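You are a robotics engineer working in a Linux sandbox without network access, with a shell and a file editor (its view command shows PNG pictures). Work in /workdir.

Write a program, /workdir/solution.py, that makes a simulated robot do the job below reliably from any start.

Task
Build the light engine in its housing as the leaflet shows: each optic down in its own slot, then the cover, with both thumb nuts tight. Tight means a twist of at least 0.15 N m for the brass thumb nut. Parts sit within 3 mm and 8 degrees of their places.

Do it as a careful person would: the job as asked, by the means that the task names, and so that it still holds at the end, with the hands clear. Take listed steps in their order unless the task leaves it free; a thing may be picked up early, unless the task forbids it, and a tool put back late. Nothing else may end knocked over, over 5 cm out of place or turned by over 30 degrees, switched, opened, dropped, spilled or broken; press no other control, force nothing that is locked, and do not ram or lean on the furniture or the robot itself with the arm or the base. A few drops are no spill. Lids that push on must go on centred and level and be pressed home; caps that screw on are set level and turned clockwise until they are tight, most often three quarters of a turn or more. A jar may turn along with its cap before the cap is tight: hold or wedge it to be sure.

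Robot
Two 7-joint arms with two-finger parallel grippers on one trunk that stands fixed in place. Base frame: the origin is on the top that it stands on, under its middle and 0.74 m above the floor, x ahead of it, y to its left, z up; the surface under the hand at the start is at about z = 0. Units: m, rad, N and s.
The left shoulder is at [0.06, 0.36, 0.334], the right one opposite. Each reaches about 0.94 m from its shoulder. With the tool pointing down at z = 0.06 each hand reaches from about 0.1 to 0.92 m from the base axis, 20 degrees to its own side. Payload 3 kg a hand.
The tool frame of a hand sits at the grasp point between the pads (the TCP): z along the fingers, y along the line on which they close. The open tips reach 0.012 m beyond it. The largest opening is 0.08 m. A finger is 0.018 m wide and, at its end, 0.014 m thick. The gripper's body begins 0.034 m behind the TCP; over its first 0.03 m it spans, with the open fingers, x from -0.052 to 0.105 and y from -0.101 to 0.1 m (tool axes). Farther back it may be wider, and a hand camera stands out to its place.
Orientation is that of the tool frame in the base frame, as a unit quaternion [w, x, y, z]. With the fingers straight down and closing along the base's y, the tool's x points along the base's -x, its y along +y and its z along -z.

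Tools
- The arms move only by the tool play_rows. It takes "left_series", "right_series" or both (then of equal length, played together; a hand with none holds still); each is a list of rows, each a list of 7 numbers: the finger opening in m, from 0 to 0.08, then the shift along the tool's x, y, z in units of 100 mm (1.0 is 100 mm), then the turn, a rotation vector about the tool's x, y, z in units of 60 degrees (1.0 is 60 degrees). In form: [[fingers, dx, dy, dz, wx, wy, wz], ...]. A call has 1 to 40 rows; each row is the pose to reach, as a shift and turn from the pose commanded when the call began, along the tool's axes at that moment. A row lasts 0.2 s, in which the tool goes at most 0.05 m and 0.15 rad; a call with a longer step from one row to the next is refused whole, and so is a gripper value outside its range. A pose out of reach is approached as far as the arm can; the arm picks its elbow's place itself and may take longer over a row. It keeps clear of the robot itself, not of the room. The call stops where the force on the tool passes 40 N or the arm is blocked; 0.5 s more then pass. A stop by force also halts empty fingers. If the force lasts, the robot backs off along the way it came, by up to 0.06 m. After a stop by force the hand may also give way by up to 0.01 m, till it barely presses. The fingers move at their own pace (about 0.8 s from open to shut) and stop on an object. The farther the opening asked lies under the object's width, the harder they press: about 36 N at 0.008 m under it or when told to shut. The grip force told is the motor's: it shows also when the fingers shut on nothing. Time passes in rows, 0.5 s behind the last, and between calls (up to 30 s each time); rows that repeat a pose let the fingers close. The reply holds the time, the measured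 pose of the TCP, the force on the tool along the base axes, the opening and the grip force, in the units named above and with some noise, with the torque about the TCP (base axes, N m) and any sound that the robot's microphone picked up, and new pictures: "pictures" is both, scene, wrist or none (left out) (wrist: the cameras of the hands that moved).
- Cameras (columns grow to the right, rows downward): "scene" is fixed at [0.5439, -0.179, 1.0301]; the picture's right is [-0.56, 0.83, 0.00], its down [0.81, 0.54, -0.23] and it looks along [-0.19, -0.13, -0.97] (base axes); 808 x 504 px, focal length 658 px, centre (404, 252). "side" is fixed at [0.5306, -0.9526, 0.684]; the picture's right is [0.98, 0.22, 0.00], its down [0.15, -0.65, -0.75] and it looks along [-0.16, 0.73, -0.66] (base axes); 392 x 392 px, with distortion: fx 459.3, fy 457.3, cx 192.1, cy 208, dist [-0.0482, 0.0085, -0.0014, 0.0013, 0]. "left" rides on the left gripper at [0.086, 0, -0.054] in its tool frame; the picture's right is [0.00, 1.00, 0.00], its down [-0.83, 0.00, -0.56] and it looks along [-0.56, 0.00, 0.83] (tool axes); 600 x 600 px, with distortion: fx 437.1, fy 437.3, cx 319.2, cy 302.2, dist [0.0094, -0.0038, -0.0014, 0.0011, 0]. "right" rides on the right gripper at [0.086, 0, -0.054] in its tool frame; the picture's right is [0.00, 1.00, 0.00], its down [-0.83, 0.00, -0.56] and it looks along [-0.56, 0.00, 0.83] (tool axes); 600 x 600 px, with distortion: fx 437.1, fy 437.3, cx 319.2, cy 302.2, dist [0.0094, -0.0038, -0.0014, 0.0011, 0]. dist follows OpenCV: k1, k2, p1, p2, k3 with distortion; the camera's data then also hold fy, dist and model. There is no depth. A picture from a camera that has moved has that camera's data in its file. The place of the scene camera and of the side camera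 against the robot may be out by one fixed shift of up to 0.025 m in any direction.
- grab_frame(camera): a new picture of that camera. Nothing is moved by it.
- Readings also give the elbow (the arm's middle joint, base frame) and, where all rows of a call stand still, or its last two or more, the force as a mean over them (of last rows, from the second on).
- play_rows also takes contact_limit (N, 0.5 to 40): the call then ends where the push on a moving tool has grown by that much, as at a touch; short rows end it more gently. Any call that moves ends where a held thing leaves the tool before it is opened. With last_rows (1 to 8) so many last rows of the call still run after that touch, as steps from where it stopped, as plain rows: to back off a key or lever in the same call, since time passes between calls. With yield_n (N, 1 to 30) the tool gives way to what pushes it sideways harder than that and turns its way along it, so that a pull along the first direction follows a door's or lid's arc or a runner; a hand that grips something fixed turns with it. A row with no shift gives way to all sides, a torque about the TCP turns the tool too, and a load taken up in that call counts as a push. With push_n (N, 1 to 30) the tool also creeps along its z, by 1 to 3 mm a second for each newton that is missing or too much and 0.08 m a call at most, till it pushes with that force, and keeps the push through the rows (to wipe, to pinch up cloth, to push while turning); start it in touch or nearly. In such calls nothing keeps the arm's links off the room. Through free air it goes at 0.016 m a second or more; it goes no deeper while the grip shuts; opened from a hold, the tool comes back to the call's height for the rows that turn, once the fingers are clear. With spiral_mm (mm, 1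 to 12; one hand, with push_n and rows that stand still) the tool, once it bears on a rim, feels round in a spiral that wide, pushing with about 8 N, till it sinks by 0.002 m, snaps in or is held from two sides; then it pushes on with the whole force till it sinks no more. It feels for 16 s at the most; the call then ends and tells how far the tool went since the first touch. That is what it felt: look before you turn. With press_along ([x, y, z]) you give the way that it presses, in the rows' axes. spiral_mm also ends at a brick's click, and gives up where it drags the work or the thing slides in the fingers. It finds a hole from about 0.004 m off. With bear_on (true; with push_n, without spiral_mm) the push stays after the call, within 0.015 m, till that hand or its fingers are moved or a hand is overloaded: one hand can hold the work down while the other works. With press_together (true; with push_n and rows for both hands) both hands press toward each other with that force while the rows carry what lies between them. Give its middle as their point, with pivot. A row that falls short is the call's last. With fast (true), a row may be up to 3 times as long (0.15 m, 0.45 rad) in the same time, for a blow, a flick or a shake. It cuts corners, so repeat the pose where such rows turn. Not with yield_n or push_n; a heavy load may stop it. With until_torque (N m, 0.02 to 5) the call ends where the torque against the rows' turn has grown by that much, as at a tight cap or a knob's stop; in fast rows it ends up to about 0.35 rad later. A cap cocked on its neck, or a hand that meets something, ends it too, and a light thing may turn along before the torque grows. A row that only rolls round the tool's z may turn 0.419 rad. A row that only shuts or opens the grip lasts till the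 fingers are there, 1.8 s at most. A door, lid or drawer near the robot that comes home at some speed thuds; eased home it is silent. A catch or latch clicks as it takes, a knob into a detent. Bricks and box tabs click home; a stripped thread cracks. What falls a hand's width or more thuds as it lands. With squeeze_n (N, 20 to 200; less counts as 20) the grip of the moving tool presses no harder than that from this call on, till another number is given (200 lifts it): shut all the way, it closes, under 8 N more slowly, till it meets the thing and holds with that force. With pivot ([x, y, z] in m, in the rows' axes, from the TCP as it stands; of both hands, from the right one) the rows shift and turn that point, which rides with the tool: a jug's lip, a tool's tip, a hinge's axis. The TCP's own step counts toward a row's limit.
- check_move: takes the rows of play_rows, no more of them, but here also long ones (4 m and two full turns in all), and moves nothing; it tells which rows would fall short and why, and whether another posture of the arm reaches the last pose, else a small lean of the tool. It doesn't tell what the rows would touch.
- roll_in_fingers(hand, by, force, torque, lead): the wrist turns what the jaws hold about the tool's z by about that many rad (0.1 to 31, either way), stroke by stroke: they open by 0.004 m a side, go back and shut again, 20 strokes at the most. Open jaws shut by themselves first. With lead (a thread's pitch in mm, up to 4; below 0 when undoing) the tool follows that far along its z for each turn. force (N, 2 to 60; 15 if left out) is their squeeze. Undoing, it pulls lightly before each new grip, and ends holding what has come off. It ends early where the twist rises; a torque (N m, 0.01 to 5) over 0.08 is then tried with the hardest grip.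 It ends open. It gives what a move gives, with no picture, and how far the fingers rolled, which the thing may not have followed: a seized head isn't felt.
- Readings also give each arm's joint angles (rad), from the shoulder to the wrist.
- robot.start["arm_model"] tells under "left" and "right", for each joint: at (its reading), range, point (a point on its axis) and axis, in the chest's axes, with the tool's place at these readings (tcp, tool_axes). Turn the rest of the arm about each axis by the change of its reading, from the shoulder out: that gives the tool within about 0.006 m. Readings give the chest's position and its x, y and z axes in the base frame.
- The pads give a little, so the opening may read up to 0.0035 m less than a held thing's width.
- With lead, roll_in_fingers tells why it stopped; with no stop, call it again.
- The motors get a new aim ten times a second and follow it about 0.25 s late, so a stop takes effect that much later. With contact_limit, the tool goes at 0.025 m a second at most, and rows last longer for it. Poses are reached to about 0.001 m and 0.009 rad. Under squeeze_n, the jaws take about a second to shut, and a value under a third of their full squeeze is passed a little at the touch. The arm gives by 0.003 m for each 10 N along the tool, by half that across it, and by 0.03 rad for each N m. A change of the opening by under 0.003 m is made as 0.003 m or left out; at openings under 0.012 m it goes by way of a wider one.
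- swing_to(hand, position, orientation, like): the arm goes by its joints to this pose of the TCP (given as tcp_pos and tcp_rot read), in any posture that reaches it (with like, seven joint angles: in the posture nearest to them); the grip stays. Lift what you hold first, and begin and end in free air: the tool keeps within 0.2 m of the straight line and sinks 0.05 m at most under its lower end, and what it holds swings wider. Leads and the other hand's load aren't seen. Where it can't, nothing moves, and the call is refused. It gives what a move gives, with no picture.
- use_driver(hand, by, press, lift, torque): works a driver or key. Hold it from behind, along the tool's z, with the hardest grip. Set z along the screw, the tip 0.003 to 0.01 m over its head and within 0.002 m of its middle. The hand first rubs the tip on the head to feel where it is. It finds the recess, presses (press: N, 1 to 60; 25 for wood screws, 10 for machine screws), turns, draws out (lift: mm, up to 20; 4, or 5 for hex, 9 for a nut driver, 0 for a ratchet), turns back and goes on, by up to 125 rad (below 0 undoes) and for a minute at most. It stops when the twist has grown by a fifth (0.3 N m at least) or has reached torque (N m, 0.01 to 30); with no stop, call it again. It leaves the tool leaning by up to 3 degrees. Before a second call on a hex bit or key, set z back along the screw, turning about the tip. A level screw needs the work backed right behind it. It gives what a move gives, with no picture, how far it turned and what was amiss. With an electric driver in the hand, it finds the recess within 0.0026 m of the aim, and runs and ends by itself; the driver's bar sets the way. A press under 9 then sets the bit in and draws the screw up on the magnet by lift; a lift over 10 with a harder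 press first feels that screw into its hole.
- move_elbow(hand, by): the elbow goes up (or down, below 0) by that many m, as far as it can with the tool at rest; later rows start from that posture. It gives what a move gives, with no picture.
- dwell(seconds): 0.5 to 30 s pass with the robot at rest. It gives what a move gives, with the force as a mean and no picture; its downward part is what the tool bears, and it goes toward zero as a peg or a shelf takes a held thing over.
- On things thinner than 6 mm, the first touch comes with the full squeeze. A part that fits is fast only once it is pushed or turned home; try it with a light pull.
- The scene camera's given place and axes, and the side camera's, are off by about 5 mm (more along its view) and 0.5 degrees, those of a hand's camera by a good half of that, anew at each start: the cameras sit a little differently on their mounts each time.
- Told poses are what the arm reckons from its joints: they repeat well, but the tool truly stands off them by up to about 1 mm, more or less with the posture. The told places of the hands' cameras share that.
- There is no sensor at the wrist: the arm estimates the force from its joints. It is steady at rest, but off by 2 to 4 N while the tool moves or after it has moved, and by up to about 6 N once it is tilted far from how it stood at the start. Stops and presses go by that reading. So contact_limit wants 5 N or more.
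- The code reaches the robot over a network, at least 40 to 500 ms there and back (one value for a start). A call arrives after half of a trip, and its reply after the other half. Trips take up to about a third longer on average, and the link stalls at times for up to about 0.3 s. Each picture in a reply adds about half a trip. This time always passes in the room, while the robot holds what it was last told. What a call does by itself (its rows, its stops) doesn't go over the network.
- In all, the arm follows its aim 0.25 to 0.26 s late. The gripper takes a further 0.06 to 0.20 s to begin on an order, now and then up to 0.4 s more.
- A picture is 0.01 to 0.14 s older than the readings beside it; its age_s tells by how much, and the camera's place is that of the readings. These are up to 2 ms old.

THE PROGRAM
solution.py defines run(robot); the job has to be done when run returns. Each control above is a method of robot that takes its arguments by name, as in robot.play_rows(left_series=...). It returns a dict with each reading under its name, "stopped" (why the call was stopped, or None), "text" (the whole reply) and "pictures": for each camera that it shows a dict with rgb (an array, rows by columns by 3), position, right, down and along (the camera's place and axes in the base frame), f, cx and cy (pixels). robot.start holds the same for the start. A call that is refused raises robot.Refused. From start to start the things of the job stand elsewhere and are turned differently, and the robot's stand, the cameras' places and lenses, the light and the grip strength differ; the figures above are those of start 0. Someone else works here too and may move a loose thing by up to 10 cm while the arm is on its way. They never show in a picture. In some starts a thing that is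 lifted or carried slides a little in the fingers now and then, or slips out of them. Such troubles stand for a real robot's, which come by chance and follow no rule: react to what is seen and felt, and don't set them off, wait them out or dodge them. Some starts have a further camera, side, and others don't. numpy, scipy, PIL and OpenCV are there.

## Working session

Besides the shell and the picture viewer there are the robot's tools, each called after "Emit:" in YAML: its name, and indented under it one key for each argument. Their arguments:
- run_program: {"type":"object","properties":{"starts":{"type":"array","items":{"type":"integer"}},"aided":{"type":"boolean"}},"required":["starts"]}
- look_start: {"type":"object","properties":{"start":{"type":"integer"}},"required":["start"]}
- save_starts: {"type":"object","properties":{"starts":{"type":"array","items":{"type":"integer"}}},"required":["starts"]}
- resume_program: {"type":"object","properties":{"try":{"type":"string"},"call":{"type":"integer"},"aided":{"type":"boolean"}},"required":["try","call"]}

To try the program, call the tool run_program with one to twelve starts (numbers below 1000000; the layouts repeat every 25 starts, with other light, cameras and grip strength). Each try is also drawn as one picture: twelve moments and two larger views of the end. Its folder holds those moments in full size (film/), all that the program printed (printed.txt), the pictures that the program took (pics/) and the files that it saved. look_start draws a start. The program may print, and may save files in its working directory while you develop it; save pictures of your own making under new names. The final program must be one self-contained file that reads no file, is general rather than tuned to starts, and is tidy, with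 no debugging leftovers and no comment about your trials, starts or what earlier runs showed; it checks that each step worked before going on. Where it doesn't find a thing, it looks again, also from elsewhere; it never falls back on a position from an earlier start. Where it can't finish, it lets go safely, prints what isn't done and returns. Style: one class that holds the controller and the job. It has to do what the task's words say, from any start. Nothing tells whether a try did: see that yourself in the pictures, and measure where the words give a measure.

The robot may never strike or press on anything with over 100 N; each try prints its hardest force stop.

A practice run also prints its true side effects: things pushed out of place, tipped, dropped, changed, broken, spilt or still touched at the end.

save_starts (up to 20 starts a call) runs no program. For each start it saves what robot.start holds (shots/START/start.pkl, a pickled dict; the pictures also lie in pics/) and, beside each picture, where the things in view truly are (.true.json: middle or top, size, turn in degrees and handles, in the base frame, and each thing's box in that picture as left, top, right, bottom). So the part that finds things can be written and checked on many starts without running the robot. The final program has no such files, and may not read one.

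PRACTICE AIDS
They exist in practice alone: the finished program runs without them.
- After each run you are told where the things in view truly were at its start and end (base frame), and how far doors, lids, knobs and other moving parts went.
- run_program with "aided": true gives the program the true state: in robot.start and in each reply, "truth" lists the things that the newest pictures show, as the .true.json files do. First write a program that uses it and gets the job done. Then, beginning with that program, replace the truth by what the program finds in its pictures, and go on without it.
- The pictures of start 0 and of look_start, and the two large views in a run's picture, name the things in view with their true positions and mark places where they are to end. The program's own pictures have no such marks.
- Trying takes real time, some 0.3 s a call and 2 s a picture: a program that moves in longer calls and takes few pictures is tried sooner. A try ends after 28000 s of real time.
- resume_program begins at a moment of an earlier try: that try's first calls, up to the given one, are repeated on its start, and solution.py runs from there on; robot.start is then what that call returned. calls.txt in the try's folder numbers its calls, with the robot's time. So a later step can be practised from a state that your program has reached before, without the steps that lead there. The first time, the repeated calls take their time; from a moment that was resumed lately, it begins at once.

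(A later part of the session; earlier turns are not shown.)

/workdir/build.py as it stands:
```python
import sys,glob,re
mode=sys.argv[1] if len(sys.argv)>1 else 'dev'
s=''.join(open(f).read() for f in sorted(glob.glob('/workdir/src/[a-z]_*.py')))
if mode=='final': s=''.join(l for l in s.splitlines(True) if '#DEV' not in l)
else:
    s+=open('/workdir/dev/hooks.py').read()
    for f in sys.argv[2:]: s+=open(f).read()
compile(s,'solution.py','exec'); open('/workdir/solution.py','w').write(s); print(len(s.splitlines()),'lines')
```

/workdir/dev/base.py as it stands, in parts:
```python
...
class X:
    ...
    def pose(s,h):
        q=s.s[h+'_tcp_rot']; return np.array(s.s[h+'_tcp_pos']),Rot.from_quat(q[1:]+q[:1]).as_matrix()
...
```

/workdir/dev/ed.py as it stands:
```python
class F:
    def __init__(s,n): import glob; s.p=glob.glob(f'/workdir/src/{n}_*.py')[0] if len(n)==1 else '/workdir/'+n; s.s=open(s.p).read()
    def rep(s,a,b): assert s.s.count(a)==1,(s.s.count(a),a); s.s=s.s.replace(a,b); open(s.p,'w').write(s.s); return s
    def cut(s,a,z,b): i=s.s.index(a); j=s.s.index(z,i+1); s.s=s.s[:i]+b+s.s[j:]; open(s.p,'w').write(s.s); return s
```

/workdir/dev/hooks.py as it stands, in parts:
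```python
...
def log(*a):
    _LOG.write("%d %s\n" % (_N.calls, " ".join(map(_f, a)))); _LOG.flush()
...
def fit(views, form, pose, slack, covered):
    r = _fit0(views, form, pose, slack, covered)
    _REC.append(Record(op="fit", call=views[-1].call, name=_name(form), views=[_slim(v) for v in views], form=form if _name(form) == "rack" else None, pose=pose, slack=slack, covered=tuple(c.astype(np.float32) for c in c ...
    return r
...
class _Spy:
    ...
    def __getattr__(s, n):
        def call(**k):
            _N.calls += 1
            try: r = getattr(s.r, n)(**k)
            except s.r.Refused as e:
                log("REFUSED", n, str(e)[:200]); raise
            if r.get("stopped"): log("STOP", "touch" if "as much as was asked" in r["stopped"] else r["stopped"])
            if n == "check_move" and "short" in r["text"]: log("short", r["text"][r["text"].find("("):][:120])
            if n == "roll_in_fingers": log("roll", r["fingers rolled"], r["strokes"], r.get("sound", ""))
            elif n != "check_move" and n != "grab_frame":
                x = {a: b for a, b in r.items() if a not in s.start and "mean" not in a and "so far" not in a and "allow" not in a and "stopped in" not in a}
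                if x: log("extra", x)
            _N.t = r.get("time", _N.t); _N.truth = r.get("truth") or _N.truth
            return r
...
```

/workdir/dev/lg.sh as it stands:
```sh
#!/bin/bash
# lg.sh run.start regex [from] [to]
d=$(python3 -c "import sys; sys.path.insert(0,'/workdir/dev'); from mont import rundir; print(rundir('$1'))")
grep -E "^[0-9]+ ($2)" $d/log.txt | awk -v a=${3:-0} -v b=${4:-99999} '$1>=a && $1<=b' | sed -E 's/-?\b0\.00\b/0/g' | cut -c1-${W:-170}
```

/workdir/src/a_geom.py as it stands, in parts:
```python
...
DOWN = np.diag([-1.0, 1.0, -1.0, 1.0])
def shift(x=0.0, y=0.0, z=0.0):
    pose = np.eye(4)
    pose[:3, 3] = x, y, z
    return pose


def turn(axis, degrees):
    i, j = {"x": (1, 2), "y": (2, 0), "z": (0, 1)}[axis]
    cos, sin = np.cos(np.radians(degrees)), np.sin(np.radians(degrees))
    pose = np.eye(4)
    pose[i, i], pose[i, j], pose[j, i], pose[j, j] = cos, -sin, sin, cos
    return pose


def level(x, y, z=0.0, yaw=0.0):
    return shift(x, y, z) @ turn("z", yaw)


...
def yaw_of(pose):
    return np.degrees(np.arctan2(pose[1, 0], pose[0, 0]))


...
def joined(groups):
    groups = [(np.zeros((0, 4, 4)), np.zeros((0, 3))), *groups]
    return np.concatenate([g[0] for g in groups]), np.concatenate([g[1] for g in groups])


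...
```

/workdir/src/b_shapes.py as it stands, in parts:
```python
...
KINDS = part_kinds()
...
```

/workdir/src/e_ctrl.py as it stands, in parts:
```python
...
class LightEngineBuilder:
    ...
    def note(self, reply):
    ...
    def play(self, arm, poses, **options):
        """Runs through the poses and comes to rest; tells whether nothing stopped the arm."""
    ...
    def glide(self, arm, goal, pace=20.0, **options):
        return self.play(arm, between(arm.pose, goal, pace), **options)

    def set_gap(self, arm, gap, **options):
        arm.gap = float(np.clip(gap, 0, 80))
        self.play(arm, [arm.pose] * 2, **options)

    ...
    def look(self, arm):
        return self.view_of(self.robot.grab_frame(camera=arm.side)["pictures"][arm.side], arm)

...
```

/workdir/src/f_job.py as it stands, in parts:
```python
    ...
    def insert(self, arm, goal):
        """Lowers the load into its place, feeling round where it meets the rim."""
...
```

```bash
cd /workdir; for s in 1 8 12 13 15 16 17 20; do echo "== $s"; W=170 bash dev/lg.sh 029.$s "SETBACK|found|STOP s|extra|END|REFUSED" | grep -v "rose to the torque" | head -24; done
```

```text
== 1
72 extra {'right hand out of reach, approached as far as the arm can': 'row 1'}
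85 extra {'right hand out of reach, approached as far as the arm can': 'row 1'}
95 extra {'right hand out of reach, approached as far as the arm can': 'row 1'}
97 extra {'right hand out of reach, approached as far as the arm can': 'row 1'}
165 found red panel slant 0 [179.64 181.01 25.70]   
255 found blue panel slant 0 [179.63 179.79 25.70]   
288 extra {'right hand out of reach, approached as far as the arm can': 'row 1'}
395 found relay lens slant 0 [179.89 180.34 19.20]   
502 found yellow splitter slant 0 [90.09 210.17 19.14]   
518 extra {'right hand out of reach, approached as far as the arm can': 'row 1'}
591 found lens array slant 0 [180.57 178.75 19.20]   
626 extra {'right hand out of reach, approached as far as the arm can': 'row 1'}
709 extra {'right hand out of reach, approached as far as the arm can': 'row 1'}
718 extra {'right hand out of reach, approached as far as the arm can': 'row 1'}
720 extra {'right hand out of reach, approached as far as the arm can': 'row 1'}
744 found objective slant 0 [88.96 210.24 20.14]   
786 extra {'right hand out of reach, approached as far as the arm can': 'row 1'}
794 extra {'right hand out of reach, approached as far as the arm can': 'row 1'}
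796 extra {'right hand out of reach, approached as far as the arm can': 'row 1'}
873 extra {'right hand out of reach, approached as far as the arm can': 'row 1'}
875 extra {'right hand out of reach, approached as far as the arm can': 'row 1'}
884 extra {'right hand out of reach, approached as far as the arm can': 'row 1'}
908 found nut slant 0 [178.80 179.15 8.30]   
941 END sim 1917.30 cpu 293.82
== 8
83 extra {'left hand out of reach, approached as far as the arm can': 'row 1'}
99 extra {'left hand out of reach, approached as far as the arm can': 'row 1'}
119 extra {'left hand out of reach, approached as far as the arm can': 'row 1'}
121 extra {'left hand out of reach, approached as far as the arm can': 'row 1'}
130 extra {'left hand out of reach, approached as far as the arm can': 'row 1'}
148 extra {'left hand out of reach, approached as far as the arm can': 'row 1'}
150 extra {'left hand out of reach, approached as far as the arm can': 'row 1'}
207 extra {'right hand out of reach, approached as far as the arm can': 'row 1'}
325 extra {'right hand out of reach, approached as far as the arm can': 'row 1'}
424 extra {'right hand out of reach, approached as far as the arm can': 'row 1'}
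464 found objective slant 0 [-149.04 180.22 19.86]   
478 extra {'left hand out of reach, approached as far as the arm can': 'row 1'}
480 extra {'left hand out of reach, approached as far as the arm can': 'row 1'}
496 extra {'left hand out of reach, approached as far as the arm can': 'row 1'}
554 extra {'left hand out of reach, approached as far as the arm can': 'row 1'}
564 extra {'left hand out of reach, approached as far as the arm can': 'row 1'}
582 found nut slant 0 [-269.72 -30.42 8.18]   
647 found nut slant 0 [-179.48 179.52 7.98]   
677 extra {'left hand out of reach, approached as far as the arm can': 'row 1'}
679 extra {'left hand out of reach, approached as far as the arm can': 'row 1'}
712 END sim 1363.80 cpu 109.60
== 12
6 extra {'right hand out of reach, approached as far as the arm can': 'row 1'}
8 extra {'right hand out of reach, approached as far as the arm can': 'row 1'}
88 extra {'left hand out of reach, approached as far as the arm can': 'row 1'}
90 extra {'left hand out of reach, approached as far as the arm can': 'row 1'}
130 SETBACK the arm was stopped while it carried the prism
147 extra {'left hand out of reach, approached as far as the arm can': 'row 1'}
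148 found prism slant 0 [-240.14 -60.41 17.66]   
152 extra {'left hand out of reach, approached as far as the arm can': 'row 1'}
244 STOP stopped in row 8 (right hand): the held thing left the tool; the commanded pose is now the measured one
246 SETBACK the mirror slipped out of the fingers
264 found mirror slant 0 [195.58 -79.69 27.14] holder  
304 extra {'right hand out of reach, approached as far as the arm can': 'row 1'}
426 extra {'right hand out of reach, approached as far as the arm can': 'row 1'}
488 extra {'right hand out of reach, approached as far as the arm can': 'row 1'}
515 found objective slant 0 [90.25 180.20 20.53]   
533 extra {'left hand out of reach, approached as far as the arm can': 'row 1'}
535 extra {'left hand out of reach, approached as far as the arm can': 'row 1'}
548 extra {'left hand out of reach, approached as far as the arm can': 'row 1'}
550 extra {'left hand out of reach, approached as far as the arm can': 'row 1'}
553 extra {'left hand out of reach, approached as far as the arm can': 'row 1'}
622 extra {'left hand out of reach, approached as far as the arm can': 'row 1'}
624 extra {'left hand out of reach, approached as far as the arm can': 'row 1'}
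657 END sim 1485.60 cpu 141.81
== 13
55 extra {'right hand out of reach, approached as far as the arm can': 'row 1'}
97 extra {'right hand out of reach, approached as far as the arm can': 'row 1'}
150 found blue panel slant 0 [-149.86 179.40 25.38]   
170 extra {'left hand out of reach, approached as far as the arm can': 'row 1'}
310 STOP stopped in row 3 (right hand): the held thing left the tool; the commanded pose is now the measured one
312 SETBACK the pink splitter slipped out of the fingers
321 found pink splitter slant 7 [202.65 46.01 27.16]   
343 found pink splitter slant 0 [-150.04 180.98 19.02]   
469 STOP stopped in row 17 (right hand): the held thing left the tool; the commanded pose is now the measured one
471 SETBACK the converter slipped out of the fingers
501 SETBACK the fingers did not close on the converter
519 found converter slant 79 [-57.84 214.73 5.54]   
533 STOP stopped in row 5 (left hand): the held thing left the tool; the commanded pose is now the measured one
535 SETBACK the converter slipped out of the fingers
567 found converter slant 90 [-192.89 222.58 3.96]   
624 found converter slant 90 [-210.26 -60.10 4.23]   
648 extra {'left hand out of reach, approached as far as the arm can': 'row 1'}
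650 extra {'left hand out of reach, approached as far as the arm can': 'row 1'}
652 extra {'left hand out of reach, approached as far as the arm can': 'row 1'}
666 found converter slant 90 [-180.08 -120.97 4.31]   
673 extra {'left hand out of reach, approached as far as the arm can': 'row 1'}
730 found converter slant 0 [-239.79 180.16 18.98]   
788 extra {'left hand out of reach, approached as far as the arm can': 'row 1'}
791 extra {'left hand out of reach, approached as far as the arm can': 'row 1'}
== 15
74 extra {'left hand out of reach, approached as far as the arm can': 'row 1'}
105 extra {'left hand out of reach, approached as far as the arm can': 'row 1'}
129 extra {'left hand out of reach, approached as far as the arm can': 'row 1'}
132 extra {'left hand out of reach, approached as far as the arm can': 'row 1'}
134 extra {'left hand out of reach, approached as far as the arm can': 'row 1'}
144 STOP stopped in row 18 (right hand): the held thing left the tool; the commanded pose is now the measured one
146 SETBACK the red panel slipped out of the fingers
164 found red panel slant 90 [25.44 48.25 25.18]   
164 SETBACK no hand can get at the red panel
164 SETBACK no hand can get at the red panel
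164 SETBACK no hand can get at the red panel
164 SETBACK no hand can get at the red panel
164 SETBACK no hand can get at the red panel
164 SETBACK no hand can get at the red panel
164 SETBACK no hand can get at the red panel
164 SETBACK no hand can get at the red panel
164 SETBACK no hand can get at the red panel
164 SETBACK no hand can get at the red panel
164 SETBACK no hand can get at the red panel
164 SETBACK no hand can get at the red panel
164 SETBACK no hand can get at the red panel
164 SETBACK no hand can get at the red panel
164 SETBACK no hand can get at the red panel
166 END sim 282.50 cpu 70.73
== 16
56 extra {'right hand out of reach, approached as far as the arm can': 'row 1'}
79 extra {'right hand out of reach, approached as far as the arm can': 'row 1'}
103 extra {'right hand out of reach, approached as far as the arm can': 'row 1'}
145 extra {'right hand out of reach, approached as far as the arm can': 'row 1'}
185 extra {'right hand out of reach, approached as far as the arm can': 'row 1'}
285 extra {'right hand out of reach, approached as far as the arm can': 'row 1'}
315 extra {'right hand out of reach, approached as far as the arm can': 'row 1'}
339 extra {'right hand out of reach, approached as far as the arm can': 'row 1'}
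361 extra {'right hand out of reach, approached as far as the arm can': 'row 1'}
410 found objective slant 0 [272.53 -120.05 19.73]   
477 extra {'left hand out of reach, approached as far as the arm can': 'row 1'}
500 extra {'left hand out of reach, approached as far as the arm can': 'row 1'}
536 found nut slant 0 [-209.66 -60.65 8.14]   
566 extra {'left hand out of reach, approached as far as the arm can': 'row 1'}
614 extra {'left hand out of reach, approached as far as the arm can': 'row 1'}
615 END sim 1574.90 cpu 84.48
== 17
66 STOP stopped in row 8 (right hand): the held thing left the tool; the commanded pose is now the measured one
68 SETBACK the prism slipped out of the fingers
86 found prism slant 90 [26.86 -134.58 13.05]   
231 found prism slant 90 [300.08 -179.33 13.07]   
254 found prism slant 0 [-210.81 179.77 16.93]   
273 extra {'right hand out of reach, approached as far as the arm can': 'row 1'}
331 extra {'right hand out of reach, approached as far as the arm can': 'row 1'}
467 extra {'right hand out of reach, approached as far as the arm can': 'row 1'}
497 extra {'right hand out of reach, approached as far as the arm can': 'row 1'}
521 extra {'right hand out of reach, approached as far as the arm can': 'row 1'}
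563 extra {'right hand out of reach, approached as far as the arm can': 'row 1'}
592 found objective slant 0 [300.60 -178.85 20.07]   
595 SETBACK the objective is not where it was
614 found objective slant 0 [364.25 -138.83 20.04]   
645 found objective slant 15 [-0.41 -52.89 35.70]   
667 found objective slant 0 [-210.50 -59.60 20.02]   
690 extra {'left hand out of reach, approached as far as the arm can': 'row 1'}
712 extra {'left hand out of reach, approached as far as the arm can': 'row 1'}
723 extra {'left hand out of reach, approached as far as the arm can': 'row 1'}
822 extra {'left hand out of reach, approached as far as the arm can': 'row 1'}
858 found nut slant 0 [-270.35 -29.72 8.50]   
899 SETBACK the nut does not get tight
902 extra {'left hand out of reach, approached as far as the arm can': 'row 1'}
915 found nut slant 0 [86.78 68.09 62.67]   
== 20
82 extra {'left hand out of reach, approached as far as the arm can': 'row 1'}
84 extra {'left hand out of reach, approached as far as the arm can': 'row 1'}
91 extra {'right hand out of reach, approached as far as the arm can': 'row 1'}
147 extra {'left hand out of reach, approached as far as the arm can': 'row 1'}
149 extra {'left hand out of reach, approached as far as the arm can': 'row 1'}
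151 extra {'left hand out of reach, approached as far as the arm can': 'row 1'}
160 extra {'left hand out of reach, approached as far as the arm can': 'row 1'}
162 extra {'left hand out of reach, approached as far as the arm can': 'row 1'}
178 extra {'left hand out of reach, approached as far as the arm can': 'row 1'}
180 extra {'left hand out of reach, approached as far as the arm can': 'row 1'}
199 extra {'right hand out of reach, approached as far as the arm can': 'row 1'}
243 extra {'right hand out of reach, approached as far as the arm can': 'row 1'}
283 extra {'right hand out of reach, approached as far as the arm can': 'row 1'}
364 extra {'right hand out of reach, approached as far as the arm can': 'row 1'}
386 extra {'right hand out of reach, approached as far as the arm can': 'row 1'}
408 extra {'right hand out of reach, approached as far as the arm can': 'row 1'}
430 extra {'right hand out of reach, approached as far as the arm can': 'row 1'}
452 extra {'right hand out of reach, approached as far as the arm can': 'row 1'}
498 found objective slant 0 [-271.08 -30.02 19.34]   
516 extra {'left hand out of reach, approached as far as the arm can': 'row 1'}
518 extra {'left hand out of reach, approached as far as the arm can': 'row 1'}
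533 extra {'left hand out of reach, approached as far as the arm can': 'row 1'}
607 found nut slant 0 [-269.76 -29.73 7.44]   
611 extra {'left hand out of reach, approached as far as the arm can': 'row 1'}
```

```bash
cd /workdir && python3 - <<'E'
import sys; sys.path.insert(0,'dev')
from ed import F
F('dev/hooks.py').rep('elif n != "check_move" and n != "grab_frame":','elif n != "check_move" and n != "grab_frame" and not (n == "move_elbow" and "leant" not in r["text"]):')
F('dev/lg.sh').rep('| awk','| grep -v "can.: .row 1.}" | awk')
E
W=200 bash dev/lg.sh 029.17 "" 858 925 | grep -v "elbow\|raised\|short"
```

```text
858 rack 0 0 [569.43 -437.81 -0.16 | 0 0 -52.25]
858 examined nut 3 0.84 101.37 [156.36 -115.14 -0.01 | -1.42 0.69 24.90]
858 found nut slant 0 [-270.35 -29.72 8.50]   
858 option left nut 23.59 [0 0 16.50 | 180.00 0 0] True [-79, 485, 17, 123, 0, 0] [-58, 780, 71, 148, 0, 0]
862 locate nut 0.85 142 [156.80 -114.87 0 | 0 0 179.02] [-0.43 -0.05 0 | 0 0 0]
866 gripped 20.80 [0.20 -0.10 -0.20] [-1.00 0.19 -0.20 | -0.23 -0.23 -0.06]
872 housing 0.99 87 [0.04 -0.10 0.04 | 0 0 0.02]
873 lowered 0.33 [-0.19 0.05 -0.33 | -0.11 -0.11 0.20] [0.50 4.10 2.50] [0.99, 1.098, 0.028, 0.998]
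874 roll 3.14 2 
875 nut 0.80 201 [-1.63 -0.44 5.84 | 0 0 0] [2.28 0.44 20.34 | -179.95 -0.19 179.80]
877 roll 17.98 7 
878 nut 0.76 190 [0.42 1.22 3.47 | 0 0 0] [-0.27 -0.27 19.14 | 179.75 -0.49 49.49]
880 roll 15.53 6 
881 nut 0.79 192 [0.57 1.27 1.65 | 0 0 0] [-0.34 -0.20 18.04 | -179.43 -0.08 59.00]
883 roll 15.71 6 
884 nut 0.80 191 [0.64 1.22 1.58 | 0 0 0] [-0.55 -0.55 20.24 | 179.99 -0.83 59.73]
886 roll 15.71 6 
887 nut 0.80 191 [0.32 1.15 1.43 | 0 0 0] [-0.48 -0.19 19.43 | 179.91 -0.16 60.63]
889 roll 7.47 7 
890 nut 0.82 195 [-1.65 0.39 1.59 | 0 0 0] [-0.83 -0.69 17.93 | -179.52 0.10 157.04]
892 roll 17.45 7 
893 nut 0.75 192 [0.44 1.43 1.44 | 0 0 0] [-0.06 0.37 18.54 | 179.66 -0.22 57.62]
895 roll 15.71 6 
896 nut 0.78 189 [0.42 1.26 1.59 | 0 0 0] [-0.20 0.51 20.63 | 179.78 -0.56 58.93]
899 SETBACK the nut does not get tight
915 rack 0.92 322 [567.80 -438.41 -0.22 | 0 0 -52.10]
915 examined nut 3 0.79 70.38 [477.84 -298.67 55.04 | 0 -0.58 -74.22]
915 found nut slant 0 [86.78 68.09 62.67]   
922 option right nut 21.42 [0 0 16.50 | 180.00 0 30.00] True [8, 422, 71, -8, 0, 0] [8, 422, 71, -8, 0, 0]
925 locate nut 0.72 144 [478.79 -297.93 54.50 | 0 0 -164.31] [-1.11 -0.37 0 | 0 0 0]
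```

```bash
cd /workdir && for s in 1 8 12 13 16 17 20; do echo "== $s"; W=75 bash dev/lg.sh 029.$s "roll|nut |STOP the" | sed -E 's/\| .*//; s/STOP the twist rose to the torque.*/TQ/' | cut -d' ' -f2- | tr '\n' ';' | cut -c1-900; echo; done
```

```text
== 1
roll 3.14 2 ;nut 0.82 194 [0.93 -1.39 5.55 ;roll 16.06 6 ;nut 0.80 190 [0.47 -1.88 3.50 ;roll 15.71 6 ;nut 0.78 190 [0.67 -1.75 1.58 ;STOP the twist at the wrist rose to the torque asked for;roll 2.60 3 ;nut 0.81 194 [1.40 0.08 1.24 ;STOP the twist at the wrist rose to the torque asked for;roll 4.97 5 ;nut 0.80 191 [-1.37 0.32 1.18 ;roll 3.14 2 ;nut 0.82 204 [-0.33 -2.37 6.54 ;roll 17.80 7 ;nut 0.84 195 [-1.17 0.62 3.67 ;roll 15.71 6 ;nut 0.83 198 [-1.17 0.76 1.61 ;STOP the twist at the wrist rose to the torque asked for;roll 3.46 4 ;nut 0.80 200 [0.39 -1.49 1.57 ;STOP the twist at the wrist rose to the torque asked for;roll 8.20 6 ;nut 0.84 203 [-0.95 -1.93 1.86 ;

== 8
roll 3.14 2 ;nut 0.81 193 [-1.53 0.34 5.90 ;roll 20.07 7 ;nut 0.80 184 [-0.73 1.41 3.42 ;STOP the twist at the wrist rose to the torque asked for;roll 14.22 7 ;nut 0.84 184 [-0.94 -1.13 1.30 ;STOP the twist at the wrist rose to the torque asked for;roll 0.02 2 ;nut 0.85 185 [-1.08 -1.20 1.39 ;roll 3.14 2 ;nut 0.79 194 [1.18 -0.50 5.93 ;roll 17.28 7 ;nut 0.83 193 [0.38 -1.90 3.88 ;roll 15.71 6 ;nut 0.82 196 [0.42 -2.03 1.97 ;STOP the twist at the wrist rose to the torque asked for;roll 1.76 3 ;nut 0.84 192 [1.15 0.10 1.71 ;STOP the twist at the wrist rose to the torque asked for;roll 6.86 8 ;nut 0.84 192 [1.48 -0.12 1.75 ;

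== 12
roll 3.14 3 ;nut 0.80 194 [1.11 -0.05 6.13 ;roll 18.50 7 ;nut 0.80 195 [-1.77 -0.77 4.06 ;roll 15.71 6 ;nut 0.78 193 [-1.57 -0.67 1.86 ;STOP the twist at the wrist rose to the torque asked for;roll 0.37 2 ;nut 0.80 193 [0.91 -0.36 1.63 ;STOP the twist at the wrist rose to the torque asked for;roll 0.04 2 ;nut 0.79 193 [0.94 -0.41 1.39 ;roll 3.14 2 ;nut 0.81 208 [-0.82 0.45 5.71 ;roll 17.28 7 ;nut 0.80 205 [0.15 1.69 4.20 ;roll 15.71 6 ;nut 0.81 202 [0.12 1.71 1.95 ;STOP the twist at the wrist rose to the torque asked for;roll 1.87 3 ;nut 0.80 202 [-0.64 -0.06 1.66 ;STOP the twist at the wrist rose to the torque asked for;roll 7.77 8 ;nut 0.78 197 [0.73 -0.59 1.61 ;

== 13
roll 3.14 3 ;nut 0.81 188 [-0.04 1.17 5.64 ;roll 18.68 7 ;nut 0.83 187 [0.40 -1.70 3.58 ;roll 15.71 6 ;nut 0.86 186 [0.60 -1.59 1.54 ;STOP the twist at the wrist rose to the torque asked for;roll 4.33 4 ;nut 0.85 184 [0.03 1.41 1.26 ;STOP the twist at the wrist rose to the torque asked for;roll 3.84 4 ;nut 0.84 177 [1.14 1.43 1.36 ;roll 3.14 3 ;nut 0.81 185 [1.15 1.24 6.11 ;roll 17.98 7 ;nut 0.78 188 [-0.40 -1.81 3.61 ;roll 15.71 6 ;nut 0.81 188 [-0.56 -1.42 1.71 ;STOP the twist at the wrist rose to the torque asked for;roll 2.27 3 ;nut 0.84 178 [1.24 -1.27 1.88 ;STOP the twist at the wrist rose to the torque asked for;roll 14.90 7 ;nut 0.81 185 [1.31 0.25 1.73 ;

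== 16
roll 3.14 2 ;nut 0.81 191 [0.63 -1.39 5.49 ;roll 16.93 6 ;nut 0.82 190 [-0.78 -0.19 3.43 ;roll 15.71 6 ;nut 0.81 186 [-0.59 -0.19 1.00 ;STOP the twist at the wrist rose to the torque asked for;roll 1.75 3 ;nut 0.82 187 [1.74 -0.59 0.98 ;STOP the twist at the wrist rose to the torque asked for;roll 4.70 5 ;nut 0.77 186 [0.14 -0.94 0.83 ;roll 3.14 2 ;nut 0.80 191 [-0.97 1.56 5.78 ;roll 16.23 6 ;nut 0.77 191 [-0.05 1.78 3.92 ;roll 15.88 6 ;nut 0.83 190 [0.41 1.48 1.60 ;STOP the twist at the wrist rose to the torque asked for;roll 2.60 3 ;nut 0.76 181 [-0.78 0.78 1.27 ;STOP the twist at the wrist rose to the torque asked for;roll 9.39 5 ;nut 0.80 179 [-1.05 1.23 1.44 ;

== 17
roll 3.14 3 ;nut 0.77 194 [0.61 1.19 6.14 ;roll 18.50 7 ;nut 0.81 195 [-0.16 -1.59 3.99 ;STOP the twist at the wrist rose to the torque asked for;roll 15.78 8 ;nut 0.79 191 [0.14 0.96 1.76 ;STOP the twist at the wrist rose to the torque asked for;roll 3.21 4 ;nut 0.81 192 [0.24 1.03 1.67 ;roll 3.14 2 ;nut 0.80 201 [-1.63 -0.44 5.84 ;roll 17.98 7 ;nut 0.76 190 [0.42 1.22 3.47 ;roll 15.53 6 ;nut 0.79 192 [0.57 1.27 1.65 ;roll 15.71 6 ;nut 0.80 191 [0.64 1.22 1.58 ;roll 15.71 6 ;nut 0.80 191 [0.32 1.15 1.43 ;roll 7.47 7 ;nut 0.82 195 [-1.65 0.39 1.59 ;roll 17.45 7 ;nut 0.75 192 [0.44 1.43 1.44 ;roll 15.71 6 ;nut 0.78 189 [0.42 1.26 1.59 ;

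== 20
roll 3.14 2 ;nut 0.81 187 [-1.48 -0.08 5.88 ;roll 16.06 6 ;nut 0.83 189 [-2.04 0.42 4.18 ;STOP the twist at the wrist rose to the torque asked for;roll 18.41 8 ;nut 0.83 188 [0.11 -0.97 1.38 ;STOP the twist at the wrist rose to the torque asked for;roll 2.98 4 ;nut 0.86 188 [0.19 -0.62 1.16 ;roll 3.14 2 ;nut 0.79 192 [-0.97 -1.76 5.93 ;roll 17.98 7 ;nut 0.80 187 [-0.53 1.30 3.75 ;STOP the twist at the wrist rose to the torque asked for;roll 16.74 8 ;nut 0.84 189 [-0.31 -2.02 1.74 ;STOP the twist at the wrist rose to the torque asked for;roll 10.52 6 ;nut 0.84 188 [-0.41 -2.31 1.89 ;
```

```bash
cd /workdir && cat > dev/x9.py <<'E'
def DEV_MAIN(b):
    arm=b.arms[0]; p0=arm.pose.copy()
    for force in (15,25,25,25,35,35):
        r=b.note(b.robot.roll_in_fingers(hand="left",by=2*np.pi*4.9,lead=.8,torque=.27,force=force)); arm.gap=arm.opening
        log("TEXT",force,(arm.pose-p0)[:3,3],[l for l in r["text"].splitlines() if not l.startswith(("left_","right_","chest"))])
        b.look(arm)
        b.glide(arm,level(*p0[:3,3],yaw_of(arm.pose@DOWN))@DOWN,3,contact_limit=9)
E
python3 build.py dev dev/x9.py; cat dev/knurl.py
```

```text
1861 lines
import sys; sys.path.insert(0,'/workdir/dev')
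from rec import *
def phase(v,pose):
    top=shape([drum(10.7,(16,16.01),BRASS,"plain"),drum(2.3,(16.1,16.2),BLACK,"plain")],0)
    a=np.radians(np.arange(0,360,1.)); P=shift(*pose[:3,3])
    out=[]
    c=np.mean([colours_at(v.image,project(v,carry(P,np.c_[r*np.cos(a),r*np.sin(a),0*a+16]))[None])[0] for r in np.arange(9.5,12,.2)],axis=0)
    y=c[:,0]-c[:,2]; eye=v.frame[:2,3]-P[:2,3]; w=np.clip(-(np.cos(a)*eye[0]+np.sin(a)*eye[1])/norm(eye),0,1)
    y=y-np.convolve(np.r_[y[-7:],y,y[:7]],np.ones(15)/15,'valid')
    z=np.sum(w*y*np.exp(1j*24*a)); return np.degrees(np.angle(z))/24%15,abs(z)/w.sum()
for r in sys.argv[1:]:
  for e in load(r):
    if e.op=='fit' and e.name=='nut' and e.out[2,3]>30: print(e.call,'%.1f/%.1f z%.1f'%(*phase(views(e)[-1],e.out),e.out[2,3]),end=' | ')
  print()
```

Emit:
resume_program:
  try: "029_start17"
  call: 882

```text
start 17: the program ran to its end; ended at 2210 s after 18 calls; force stops 0; side effects: none; picture: runs/030_start17/film.png
truly, at the start (base frame, m): ultraviolet filter middle [0.598, -0.373, 0.027], turned -52.0 degrees; lens array middle [0.522, -0.431, 0.027], turned -52.0 degrees; lens array middle [0.588, -0.464, 0.027], turned -52.0 degrees; polarising converter middle [0.664, -0.405, 0.027], turned -52.0 degrees; condenser middle [0.512, -0.523, 0.027], turned -52.0 degrees; yellow colour splitter middle [0.563, -0.484, 0.027], turned -52.0 degrees; pink colour splitter middle [0.547, -0.412, 0.027], turned -52.0 degrees; fold mirror middle [0.472, -0.471, 0.027], turned -52.0 degrees; fold mirror middle [0.638, -0.425, 0.027], turned -52.0 degrees; fold mirror middle [0.623, -0.353, 0.027], turned -52.0 degrees; relay lens middle [0.573, -0.392, 0.027], turned -52.0 degrees; blue picture panel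 middle [0.613, -0.444, 0.034], turned -52.0 degrees; green picture panel middle [0.497, -0.451, 0.034], turned -52.0 degrees; red picture panel middle [0.537, -0.503, 0.034], turned -52.0 degrees; cross prism middle [0.254, -0.345, 0.017], turned 71.0 degrees; flanged objective middle [0.207, -0.203, 0.02], turned 166.0 degrees
truly, at the end (base frame, m): ultraviolet filter middle [0.279, -0.099, 0.031], turned 45.0 degrees; lens array middle [0.297, -0.117, 0.031], turned 45.0 degrees; lens array middle [0.313, -0.134, 0.031], turned 45.0 degrees; polarising converter middle [0.33, -0.151, 0.031], turned 45.0 degrees; condenser middle [0.349, -0.169, 0.031], turned 45.0 degrees; yellow colour splitter middle [0.379, -0.2, 0.031], turned -90.0 degrees; pink colour splitter middle [0.417, -0.237, 0.031], turned -90.0 degrees; fold mirror middle [0.331, -0.247, 0.031], turned 90.0 degrees; fold mirror middle [0.454, -0.275, 0.031], turned -90.0 degrees; fold mirror middle [0.406, -0.323, 0.031], turned 0.0 degrees; relay lens middle [0.43, -0.299, 0.031], turned -45.0 degrees; blue picture panel middle [0.352, -0.268, 0.038], turned 45.0 degrees; green picture panel middle [0.385, -0.268, 0.038], turned -45.0 degrees; red picture panel middle [0.385, -0.302, 0.038], turned 45.0 degrees; cross prism middle [0.368, -0.285, 0.029], turned -45.0 degrees; flanged objective middle [0.331, -0.322, 0.032], turned -45.0 degrees
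```

```bash
cd /workdir && W=700 bash dev/lg.sh 030.17 "TEXT"; python3 dev/knurl.py 029.17 029.13 029.20 029.12 029.1 | cut -c1-700
```

```text
1 TEXT 15 [1.10 0.40 0.10] ['time: 1988.5', 'fingers rolled: 1.117', 'strokes: 3', 'stopped: the twist at the wrist rose to the torque asked for']
4 TEXT 25 [-0.40 -0.40 -0.20] ['time: 2002.1', 'fingers rolled: 0.035', 'strokes: 2', 'stopped: the twist at the wrist rose to the torque asked for']
7 TEXT 25 [0.60 1.00 1.70] ['time: 2068.9', 'fingers rolled: 11.188', 'strokes: 8']
10 TEXT 25 [0.60 -0.30 -0.10] ['time: 2131.0', 'fingers rolled: 4.869', 'strokes: 7']
13 TEXT 35 [-0.10 -0.80 0.10] ['time: 2146.7', 'fingers rolled: 0.681', 'strokes: 2', 'stopped: the twist at the wrist rose to the torque asked for']
16 TEXT 35 [1.40 3.10 1.60] ['time: 2208.0', 'fingers rolled: 8.936', 'strokes: 8']
801 6.5/4.0 z60.3 | 804 11.2/3.4 z58.2 | 807 7.0/3.8 z55.9 | 810 5.7/3.5 z55.9 | 875 7.3/3.8 z60.3 | 878 11.5/3.7 z57.9 | 881 5.8/3.5 z56.1 | 884 3.2/3.5 z56.0 | 887 1.9/3.3 z55.9 | 890 0.6/4.0 z56.1 | 893 13.1/3.2 z55.9 | 896 11.5/3.5 z56.1 | 915 11.7/2.2 z55.0 | 915 11.7/2.2 z55.1 | 915 11.5/2.2 z55.0 | 915 11.5/2.2 z55.0 | 915 11.7/2.2 z55.0 | 915 11.7/2.2 z55.0 | 915 11.7/2.2 z55.1 | 915 11.7/2.2 z55.1 | 915 11.7/2.2 z55.0 | 915 11.8/2.2 z55.0 | 915 4.1/0.2 z48.7 | 915 11.8/2.2 z55.0 | 915 11.8/2.2 z55.0 | 915 11.7/2.2 z55.0 | 915 11.8/2.2 z55.0 | 915 11.7/2.2 z55.0 | 915 11.7/2.2 z55.0 | 915 11.8/2.2 z55.0 | 915 0.0/0.4 z48.5 | 915 11.7/2.2 z55.0 | 915 11.8/2.2 z55.0 | 915 11.7/2.2 z55.
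926 7.3/2.8 z60.0 | 929 1.9/2.7 z57.9 | 932 2.4/2.9 z55.9 | 935 13.4/3.5 z55.6 | 938 10.4/4.3 z55.7 | 968 8.1/3.0 z60.3 | 971 11.6/2.9 z57.8 | 974 10.8/3.1 z55.9 | 977 7.1/3.5 z56.1 | 980 6.2/2.7 z55.9 | 
628 6.3/3.0 z60.9 | 631 2.1/3.1 z59.2 | 634 11.4/3.2 z56.4 | 637 9.5/3.2 z56.2 | 660 8.5/3.3 z60.9 | 663 11.5/3.2 z58.7 | 666 11.5/4.3 z56.7 | 669 9.7/4.1 z56.9 | 
605 7.3/3.0 z60.0 | 608 12.0/3.0 z57.9 | 611 12.3/3.1 z55.7 | 614 2.3/3.4 z55.4 | 617 0.6/3.5 z55.2 | 641 6.8/2.6 z59.7 | 644 7.4/3.9 z58.2 | 647 6.9/4.1 z55.9 | 650 1.7/3.1 z55.7 | 653 14.1/2.8 z55.6 | 
828 8.3/3.6 z59.7 | 831 1.9/4.6 z57.7 | 834 0.7/4.3 z55.7 | 837 14.0/3.2 z55.4 | 840 12.6/3.2 z55.3 | 923 7.5/3.1 z60.8 | 926 7.0/3.0 z58.0 | 929 6.0/3.1 z55.9 | 932 12.6/1.3 z55.9 | 935 10.5/3.0 z56.2 | 
```

```bash
cd /workdir && grep -l "ft_torque" dev/x*.py; cat > dev/x9.py <<'E'
def DEV_MAIN(b):
    arm=b.arms[0]; p0=arm.pose.copy(); arm.gap=30
    def tell(tag):
        r=b.note(b.robot.dwell(seconds=1)); log("T",tag,"yaw %.1f"%yaw_of(inv(p0)@arm.pose),r["left_ft_torque"],r["left_wrist_force"],arm.opening,r["left_grasp_force"],arm.joints[6],(arm.pose-p0)[:3,3])
    tell("start"); b.glide(arm,p0@turn("z",-40)); tell("back"); a=-40
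    for sq in (20,40,200):
        for _ in range(2):
            a+=5; b.glide(arm,p0@turn("z",a)); tell("free")
        b.set_gap(arm,0,squeeze_n=sq); tell("shut %d"%sq)
        for d in (3,3,5,10,10,20):
            a+=d; b.play(arm,[p0@turn("z",x) for x in np.arange(a-d+1,a+.1,2)]+[p0@turn("z",a)],until_torque=.8); tell("turn")
        b.set_gap(arm,30); tell("open")
        a=-40; b.glide(arm,p0@turn("z",a)); tell("back")
        v=b.look(arm); fit([v],KINDS["nut"].shape,shift(*p0[:2,3],55.5),(1,1,2,0,0,0),joined([]))
E
python3 build.py dev dev/x9.py
```

```text
dev/x4.py
1868 lines
```

Emit:
resume_program:
  try: "029_start17"
  call: 882

```text
start 17: the program ran to its end; ended at 2098 s after 72 calls; force stops 0; side effects: none; picture: runs/031_start17/film.png
truly, at the start (base frame, m): ultraviolet filter middle [0.598, -0.373, 0.027], turned -52.0 degrees; lens array middle [0.522, -0.431, 0.027], turned -52.0 degrees; lens array middle [0.588, -0.464, 0.027], turned -52.0 degrees; polarising converter middle [0.664, -0.405, 0.027], turned -52.0 degrees; condenser middle [0.512, -0.523, 0.027], turned -52.0 degrees; yellow colour splitter middle [0.563, -0.484, 0.027], turned -52.0 degrees; pink colour splitter middle [0.547, -0.412, 0.027], turned -52.0 degrees; fold mirror middle [0.472, -0.471, 0.027], turned -52.0 degrees; fold mirror middle [0.638, -0.425, 0.027], turned -52.0 degrees; fold mirror middle [0.623, -0.353, 0.027], turned -52.0 degrees; relay lens middle [0.573, -0.392, 0.027], turned -52.0 degrees; blue picture panel middle [0.613, -0.444, 0.034], turned -52.0 degrees; green picture panel middle [0.497, -0.451, 0.034], turned -52.0 degrees; red picture panel middle [0.537, -0.503, 0.034], turned -52.0 degrees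; cross prism middle [0.254, -0.345, 0.017], turned 71.0 degrees; flanged objective middle [0.207, -0.203, 0.02], turned 166.0 degrees
truly, at the end (base frame, m): fold mirror middle [0.331, -0.247, 0.031], turned 90.0 degrees; fold mirror middle [0.406, -0.323, 0.031], turned 0.0 degrees; relay lens middle [0.43, -0.299, 0.031], turned -45.0 degrees; blue picture panel middle [0.352, -0.268, 0.038], turned 45.0 degrees; green picture panel middle [0.385, -0.268, 0.038], turned -45.0 degrees; red picture panel middle [0.385, -0.302, 0.038], turned 45.0 degrees; cross prism middle [0.368, -0.285, 0.029], turned -45.0 degrees; flanged objective middle [0.331, -0.322, 0.032], turned -45.0 degrees; optics cover middle [0.373, -0.194, 0.061], turned 135.0 degrees; brass thumb nut middle [0.267, -0.088, 0.063], turned 81.0 degrees; brass thumb nut middle [0.478, -0.299, 0.063], turned 4.0 degrees; slotted optics holder middle [0.568, -0.438, 0.009], turned -52.0 degrees; light engine leaflet middle [0.565, -0.02, 0.133], turned -50.0 degrees
```

```bash
cd /workdir && W=200 bash dev/lg.sh 031.17 "T |STOP|extra|CRASH"; python3 dev/knurl.py 031.17
```

```text
1 T start yaw 0.0 [0.07, -0.04, 0.0] [0.5, -0.8, -1.8] 32.90 0 -3.24 [0.20 0.10 0]
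3 T back yaw -39.7 [0.15, -0.09, -0.09] [0.0, -0.4, -1.0] 29.90 0.10 -2.58 [0 0.10 0.20]
5 T free yaw -35.4 [-0.02, -0.08, -0.02] [-0.2, 0.4, -1.7] 29.90 0.20 -2.65 [-0.10 -0.10 0.30]
7 T free yaw -29.9 [0.06, -0.1, -0.14] [0.3, -0.6, -0.4] 29.90 0.10 -2.74 [-0.30 -0.30 -0.60]
9 T shut 20 yaw -30.1 [0.01, -0.05, -0.16] [0.0, -0.5, -0.5] 22.20 18.60 -2.74 [0.40 0.20 -0.60]
11 T turn yaw -27.1 [-0.04, -0.12, -0.1] [3.9, -2.6, 0.0] 22.20 18.70 -2.78 [0.30 0.20 -0.60]
13 T turn yaw -24.2 [-0.05, -0.16, -0.11] [2.9, -3.3, -2.1] 22.10 18.40 -2.84 [0.30 0.30 -0.60]
15 T turn yaw -18.6 [-0.24, -0.38, 0.0] [3.9, -0.1, -3.2] 22.10 18.70 -2.93 [0.30 0.40 -0.50]
17 T turn yaw -8.9 [-0.33, -0.13, 0.0] [5.4, 0.7, -3.8] 22.10 19.00 -3.09 [0.30 0.40 -0.30]
19 T turn yaw 0.8 [-0.15, -0.06, -0.11] [6.5, 2.7, -1.2] 22.00 18.00 -3.25 [0.40 0.30 -0.10]
21 T turn yaw 20.8 [-0.22, -0.03, -0.19] [4.9, 4.2, -1.9] 21.80 17.90 -3.59 [0.40 0.10 0.20]
23 T open yaw 20.8 [-0.24, -0.04, -0.22] [-0.5, 1.8, -0.6] 29.90 0 -3.59 [0.40 0.10 0.10]
25 T back yaw -39.6 [-0.18, -0.21, -0.07] [-0.7, 0.6, -2.9] 29.90 0.10 -2.58 [-2.50 -2.30 2.50]
28 T free yaw -35.2 [-0.09, -0.13, -0.09] [0.0, 0.1, -2.7] 29.90 0.10 -2.65 [-0.40 0.70 0.10]
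30 T free yaw -29.7 [0.1, 0.02, 0.07] [-0.4, -0.4, -1.9] 29.90 0 -2.75 [0 -0.10 0.30]
32 T shut 40 yaw -29.9 [0.07, 0.08, 0.17] [1.0, 0.8, -1.8] 21.10 25.00 -2.74 [0.30 0.10 0.30]
34 T turn yaw -27.1 [-0.15, -0.06, 0.2] [1.8, 3.0, -1.2] 21.10 25.10 -2.79 [0.40 0 0.20]
36 T turn yaw -24.3 [-0.16, -0.23, 0.03] [0.1, 4.5, 1.5] 20.90 24.40 -2.84 [0.50 -0.10 0.20]
38 T turn yaw -18.9 [-0.07, -0.13, -0.13] [2.7, 1.0, -0.6] 20.90 24.50 -2.93 [0.40 -0.10 0.20]
40 T turn yaw -8.8 [0.08, -0.06, -0.03] [3.4, -0.6, 1.0] 21.50 24.70 -3.09 [0.20 0.50 0.10]
42 T turn yaw 0.6 [-0.05, -0.27, -0.09] [4.1, 1.0, -0.6] 22.10 24.60 -3.25 [0.30 0.30 -0.10]
44 T turn yaw 21.4 [-0.34, -0.1, -0.14] [6.9, 2.5, -1.7] 21.50 24.40 -3.61 [0.20 -0.80 -0.60]
46 T open yaw 21.6 [-0.33, 0.06, -0.08] [0.7, 2.3, -1.8] 30.40 0.20 -3.61 [0.30 -0.80 -0.60]
48 T back yaw -40.0 [-0.21, -0.22, -0.07] [-0.2, 1.2, -2.2] 30.40 0 -2.58 [-2.40 -0.40 -0.10]
51 T free yaw -35.1 [-0.25, -0.14, -0.2] [-0.4, 1.3, -2.2] 30.40 0 -2.66 [0 0.10 -0.20]
53 T free yaw -29.7 [-0.4, -0.22, -0.16] [0.2, 1.4, -2.4] 30.40 0.10 -2.75 [-0.20 -0.10 -0.10]
55 T shut 200 yaw -29.6 [-0.49, -0.17, -0.18] [2.1, 3.2, -2.5] 21.80 24.80 -2.75 [0.10 0.20 -0.10]
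57 T turn yaw -27.2 [-0.03, -0.05, 0.02] [2.9, 3.7, -0.8] 21.80 25.00 -2.79 [0.30 0.10 -0.10]
59 T turn yaw -24.3 [-0.17, 0.16, -0.07] [2.7, 4.3, -0.6] 21.50 24.60 -2.84 [0.30 0 -0.10]
61 T turn yaw -18.7 [-0.16, -0.03, -0.26] [2.4, 2.8, -1.6] 20.80 25.10 -2.93 [0.20 0.20 -0.10]
63 T turn yaw -9.5 [-0.22, -0.11, 0.3] [5.7, -0.8, -1.0] 21.10 25.30 -3.09 [0.30 0 -0.10]
65 T turn yaw 1.1 [0.03, 0.03, 0.13] [3.5, 5.2, -0.8] 22.00 24.90 -3.26 [0.20 0.30 -0.10]
67 T turn yaw 21.4 [-0.07, -0.08, -0.3] [5.2, 0.7, -0.9] 21.80 24.70 -3.60 [0.20 -0.40 0.10]
69 T open yaw 21.4 [-0.04, 0.0, -0.2] [0.5, -0.4, -0.6] 29.80 0 -3.61 [0.20 -0.40 0]
71 T back yaw -39.9 [-0.18, -0.03, 0.03] [0.6, 0.2, -0.8] 29.80 0.10 -2.58 [-1.50 0 0.70]
26 11.4/4.3 z53.9 | 49 7.9/4.4 z53.7 | 72 3.9/3.9 z54.3 | 
```

```bash
cd /workdir && cat dev/x4.py; grep -l "ft_torque" runs/*/solution.py
```

```text
def DEV_MAIN(b):
    restore(b,BLOB); arm=b.arms[0]; arm.load=None; P=arm.pose.copy()@turn("z",-45)
    def tz():
        r=b.note(b.robot.dwell(seconds=1)); return r["left_ft_torque"][2]
    for k in range(9):
        b.glide(arm,P); f=tz()
        b.set_gap(arm,0,squeeze_n=200); t0=tz(); Q=arm.pose.copy(); ts=[]
        for a in (45,52.5,90):
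            r=b.note(b.robot.play_rows(**b.series(arm,between(arm.pose,Q@turn("z",a)))))
            ts+=[r["left_ft_torque"][2],tz()]
            if a<60: v=b.look(arm); fit([v],KINDS["nut"].shape,b.housing.pose@STEPS[-2][1],(1,1,1,0,0,0),joined([])); log("nut",inv(b.housing.pose@STEPS[-2][1])@_REC[-1].out,_REC[-1].support)
        a=inv(Q)@arm.pose; op=arm.opening
        b.set_gap(arm,30); t2=tz()
        log("T",k,f,t0,np.array(ts),t2,yaw_of(a),op,r["left_grasp_force"],[l for l in r["text"].splitlines() if not l.startswith(("left","right","chest","time"))])
runs/017_start7/solution.py
runs/018_start7/solution.py
runs/031_start17/solution.py
```

```bash
cd /workdir && W=200 bash dev/lg.sh 018.7 "T "; W=200 bash dev/lg.sh 017.7 "T " | head -12; cat > dev/x9.py <<'E'
def DEV_MAIN(b):
    arm=b.arms[0]; p0=arm.pose.copy(); arm.gap=30
    def nut():
        b.look(arm); c=[t for t in _N.truth if "nut" in t["name"] and norm(1000*np.array(t["centre"][:2])-p0[:2,3])<10]
        return c[0] if c else [t["name"] for t in _N.truth]
    log("N",nut(),arm.joints)
    P=p0@turn("z",np.degrees(arm.joints[6]+.785)-60)
    b.glide(arm,P); log("N",nut(),arm.joints)
    for k in range(3):
        r=b.note(b.robot.roll_in_fingers(hand="left",by=2*np.pi*.6,lead=.8,torque=.27)); arm.gap=arm.opening
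        log("N",nut(),arm.joints)
E
python3 build.py dev dev/x9.py
```

```text
15 T 0 0.05 0.22 [0.39 0.21 0.24 0.18 0.18 0.15] 0.04 89.94 20.80 22.80 []
29 T 1 -0.03 0.01 [0.29 0.18 0.29 0.15 0.28 0.11] 0.10 90.30 21.10 22.10 []
43 T 2 0.18 0.27 [0.20 0.21 0.33 0.28 0.22 0.18] 0.07 90.38 20.80 22.00 []
57 T 3 0.13 0.05 [0.12 0.11 0.49 0.43 0.08 0.10] 0.08 90.51 20.80 22.40 []
71 T 4 0.07 0.11 [0.15 0.11 0.48 0.43 0.12 0.08] 0.12 90.63 20.80 21.90 []
85 T 5 0.12 0.05 [0.49 0.38 0.06 0.06 0.09 0.09] 0.06 78.42 0 17.10 ['stops so far: 2, the hardest at 51 N', 'stopped in row 6 (left hand): the force on the tool passed its limit at 49 N (the readings
99 T 6 -0.05 -0.06 [0.05 0.08 0.28 0.14 0.08 -0.06] 0.07 90.11 20.80 21.60 ['stops so far: 2, the hardest at 51 N']
113 T 7 0.04 -0.11 [0 -0.08 0.33 0.24 -0.06 -0.07] 0.05 90.61 21.10 22.20 ['stops so far: 2, the hardest at 51 N']
127 T 8 0.15 0.08 [0.11 0.11 0.35 0.28 -0.14 -0.12] -0.04 90.13 20.80 22.10 ['stops so far: 2, the hardest at 51 N']
1865 lines
```

Emit:
resume_program:
  try: "029_start17"
  call: 879
  aided: true

```text
start 17: the program ran to its end; ended at 1970 s after 9 calls; force stops 0; side effects: none; picture: runs/032_start17/film.png
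truly, at the start (base frame, m): ultraviolet filter middle [0.598, -0.373, 0.027], turned -52.0 degrees; lens array middle [0.522, -0.431, 0.027], turned -52.0 degrees; lens array middle [0.588, -0.464, 0.027], turned -52.0 degrees; polarising converter middle [0.664, -0.405, 0.027], turned -52.0 degrees; condenser middle [0.512, -0.523, 0.027], turned -52.0 degrees; yellow colour splitter middle [0.563, -0.484, 0.027], turned -52.0 degrees; pink colour splitter middle [0.547, -0.412, 0.027], turned -52.0 degrees; fold mirror middle [0.472, -0.471, 0.027], turned -52.0 degrees; fold mirror middle [0.638, -0.425, 0.027], turned -52.0 degrees; fold mirror middle [0.623, -0.353, 0.027], turned -52.0 degrees; relay lens middle [0.573, -0.392, 0.027], turned -52.0 degrees; blue picture panel middle [0.613, -0.444, 0.034], turned -52.0 degrees; green picture panel middle [0.497, -0.451, 0.034], turned -52.0 degrees; red picture panel middle [0.537, -0.503, 0.034], turned -52.0 degrees; cross prism middle [0.254, -0.345, 0.017], turned 71.0 degrees; flanged objective middle [0.207, -0.203, 0.02], turned 166.0 degrees
truly, at the end (base frame, m): ultraviolet filter middle [0.279, -0.099, 0.031], turned 45.0 degrees; lens array middle [0.297, -0.117, 0.031], turned 45.0 degrees; lens array middle [0.313, -0.134, 0.031], turned 45.0 degrees; polarising converter middle [0.33, -0.151, 0.031], turned 45.0 degrees; condenser middle [0.349, -0.169, 0.031], turned 45.0 degrees; yellow colour splitter middle [0.379, -0.2, 0.031], turned -90.0 degrees; pink colour splitter middle [0.417, -0.237, 0.031], turned -90.0 degrees; fold mirror middle [0.331, -0.247, 0.031], turned 90.0 degrees; fold mirror middle [0.454, -0.275, 0.031], turned -90.0 degrees; fold mirror middle [0.406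, -0.323, 0.031], turned 0.0 degrees; relay lens middle [0.43, -0.299, 0.031], turned -45.0 degrees; blue picture panel middle [0.352, -0.268, 0.038], turned 45.0 degrees; green picture panel middle [0.385, -0.268, 0.038], turned -45.0 degrees; red picture panel middle [0.385, -0.302, 0.038], turned 45.0 degrees; cross prism middle [0.368, -0.285, 0.029], turned -45.0 degrees; flanged objective middle [0.331, -0.322, 0.032], turned -45.0 degrees
```

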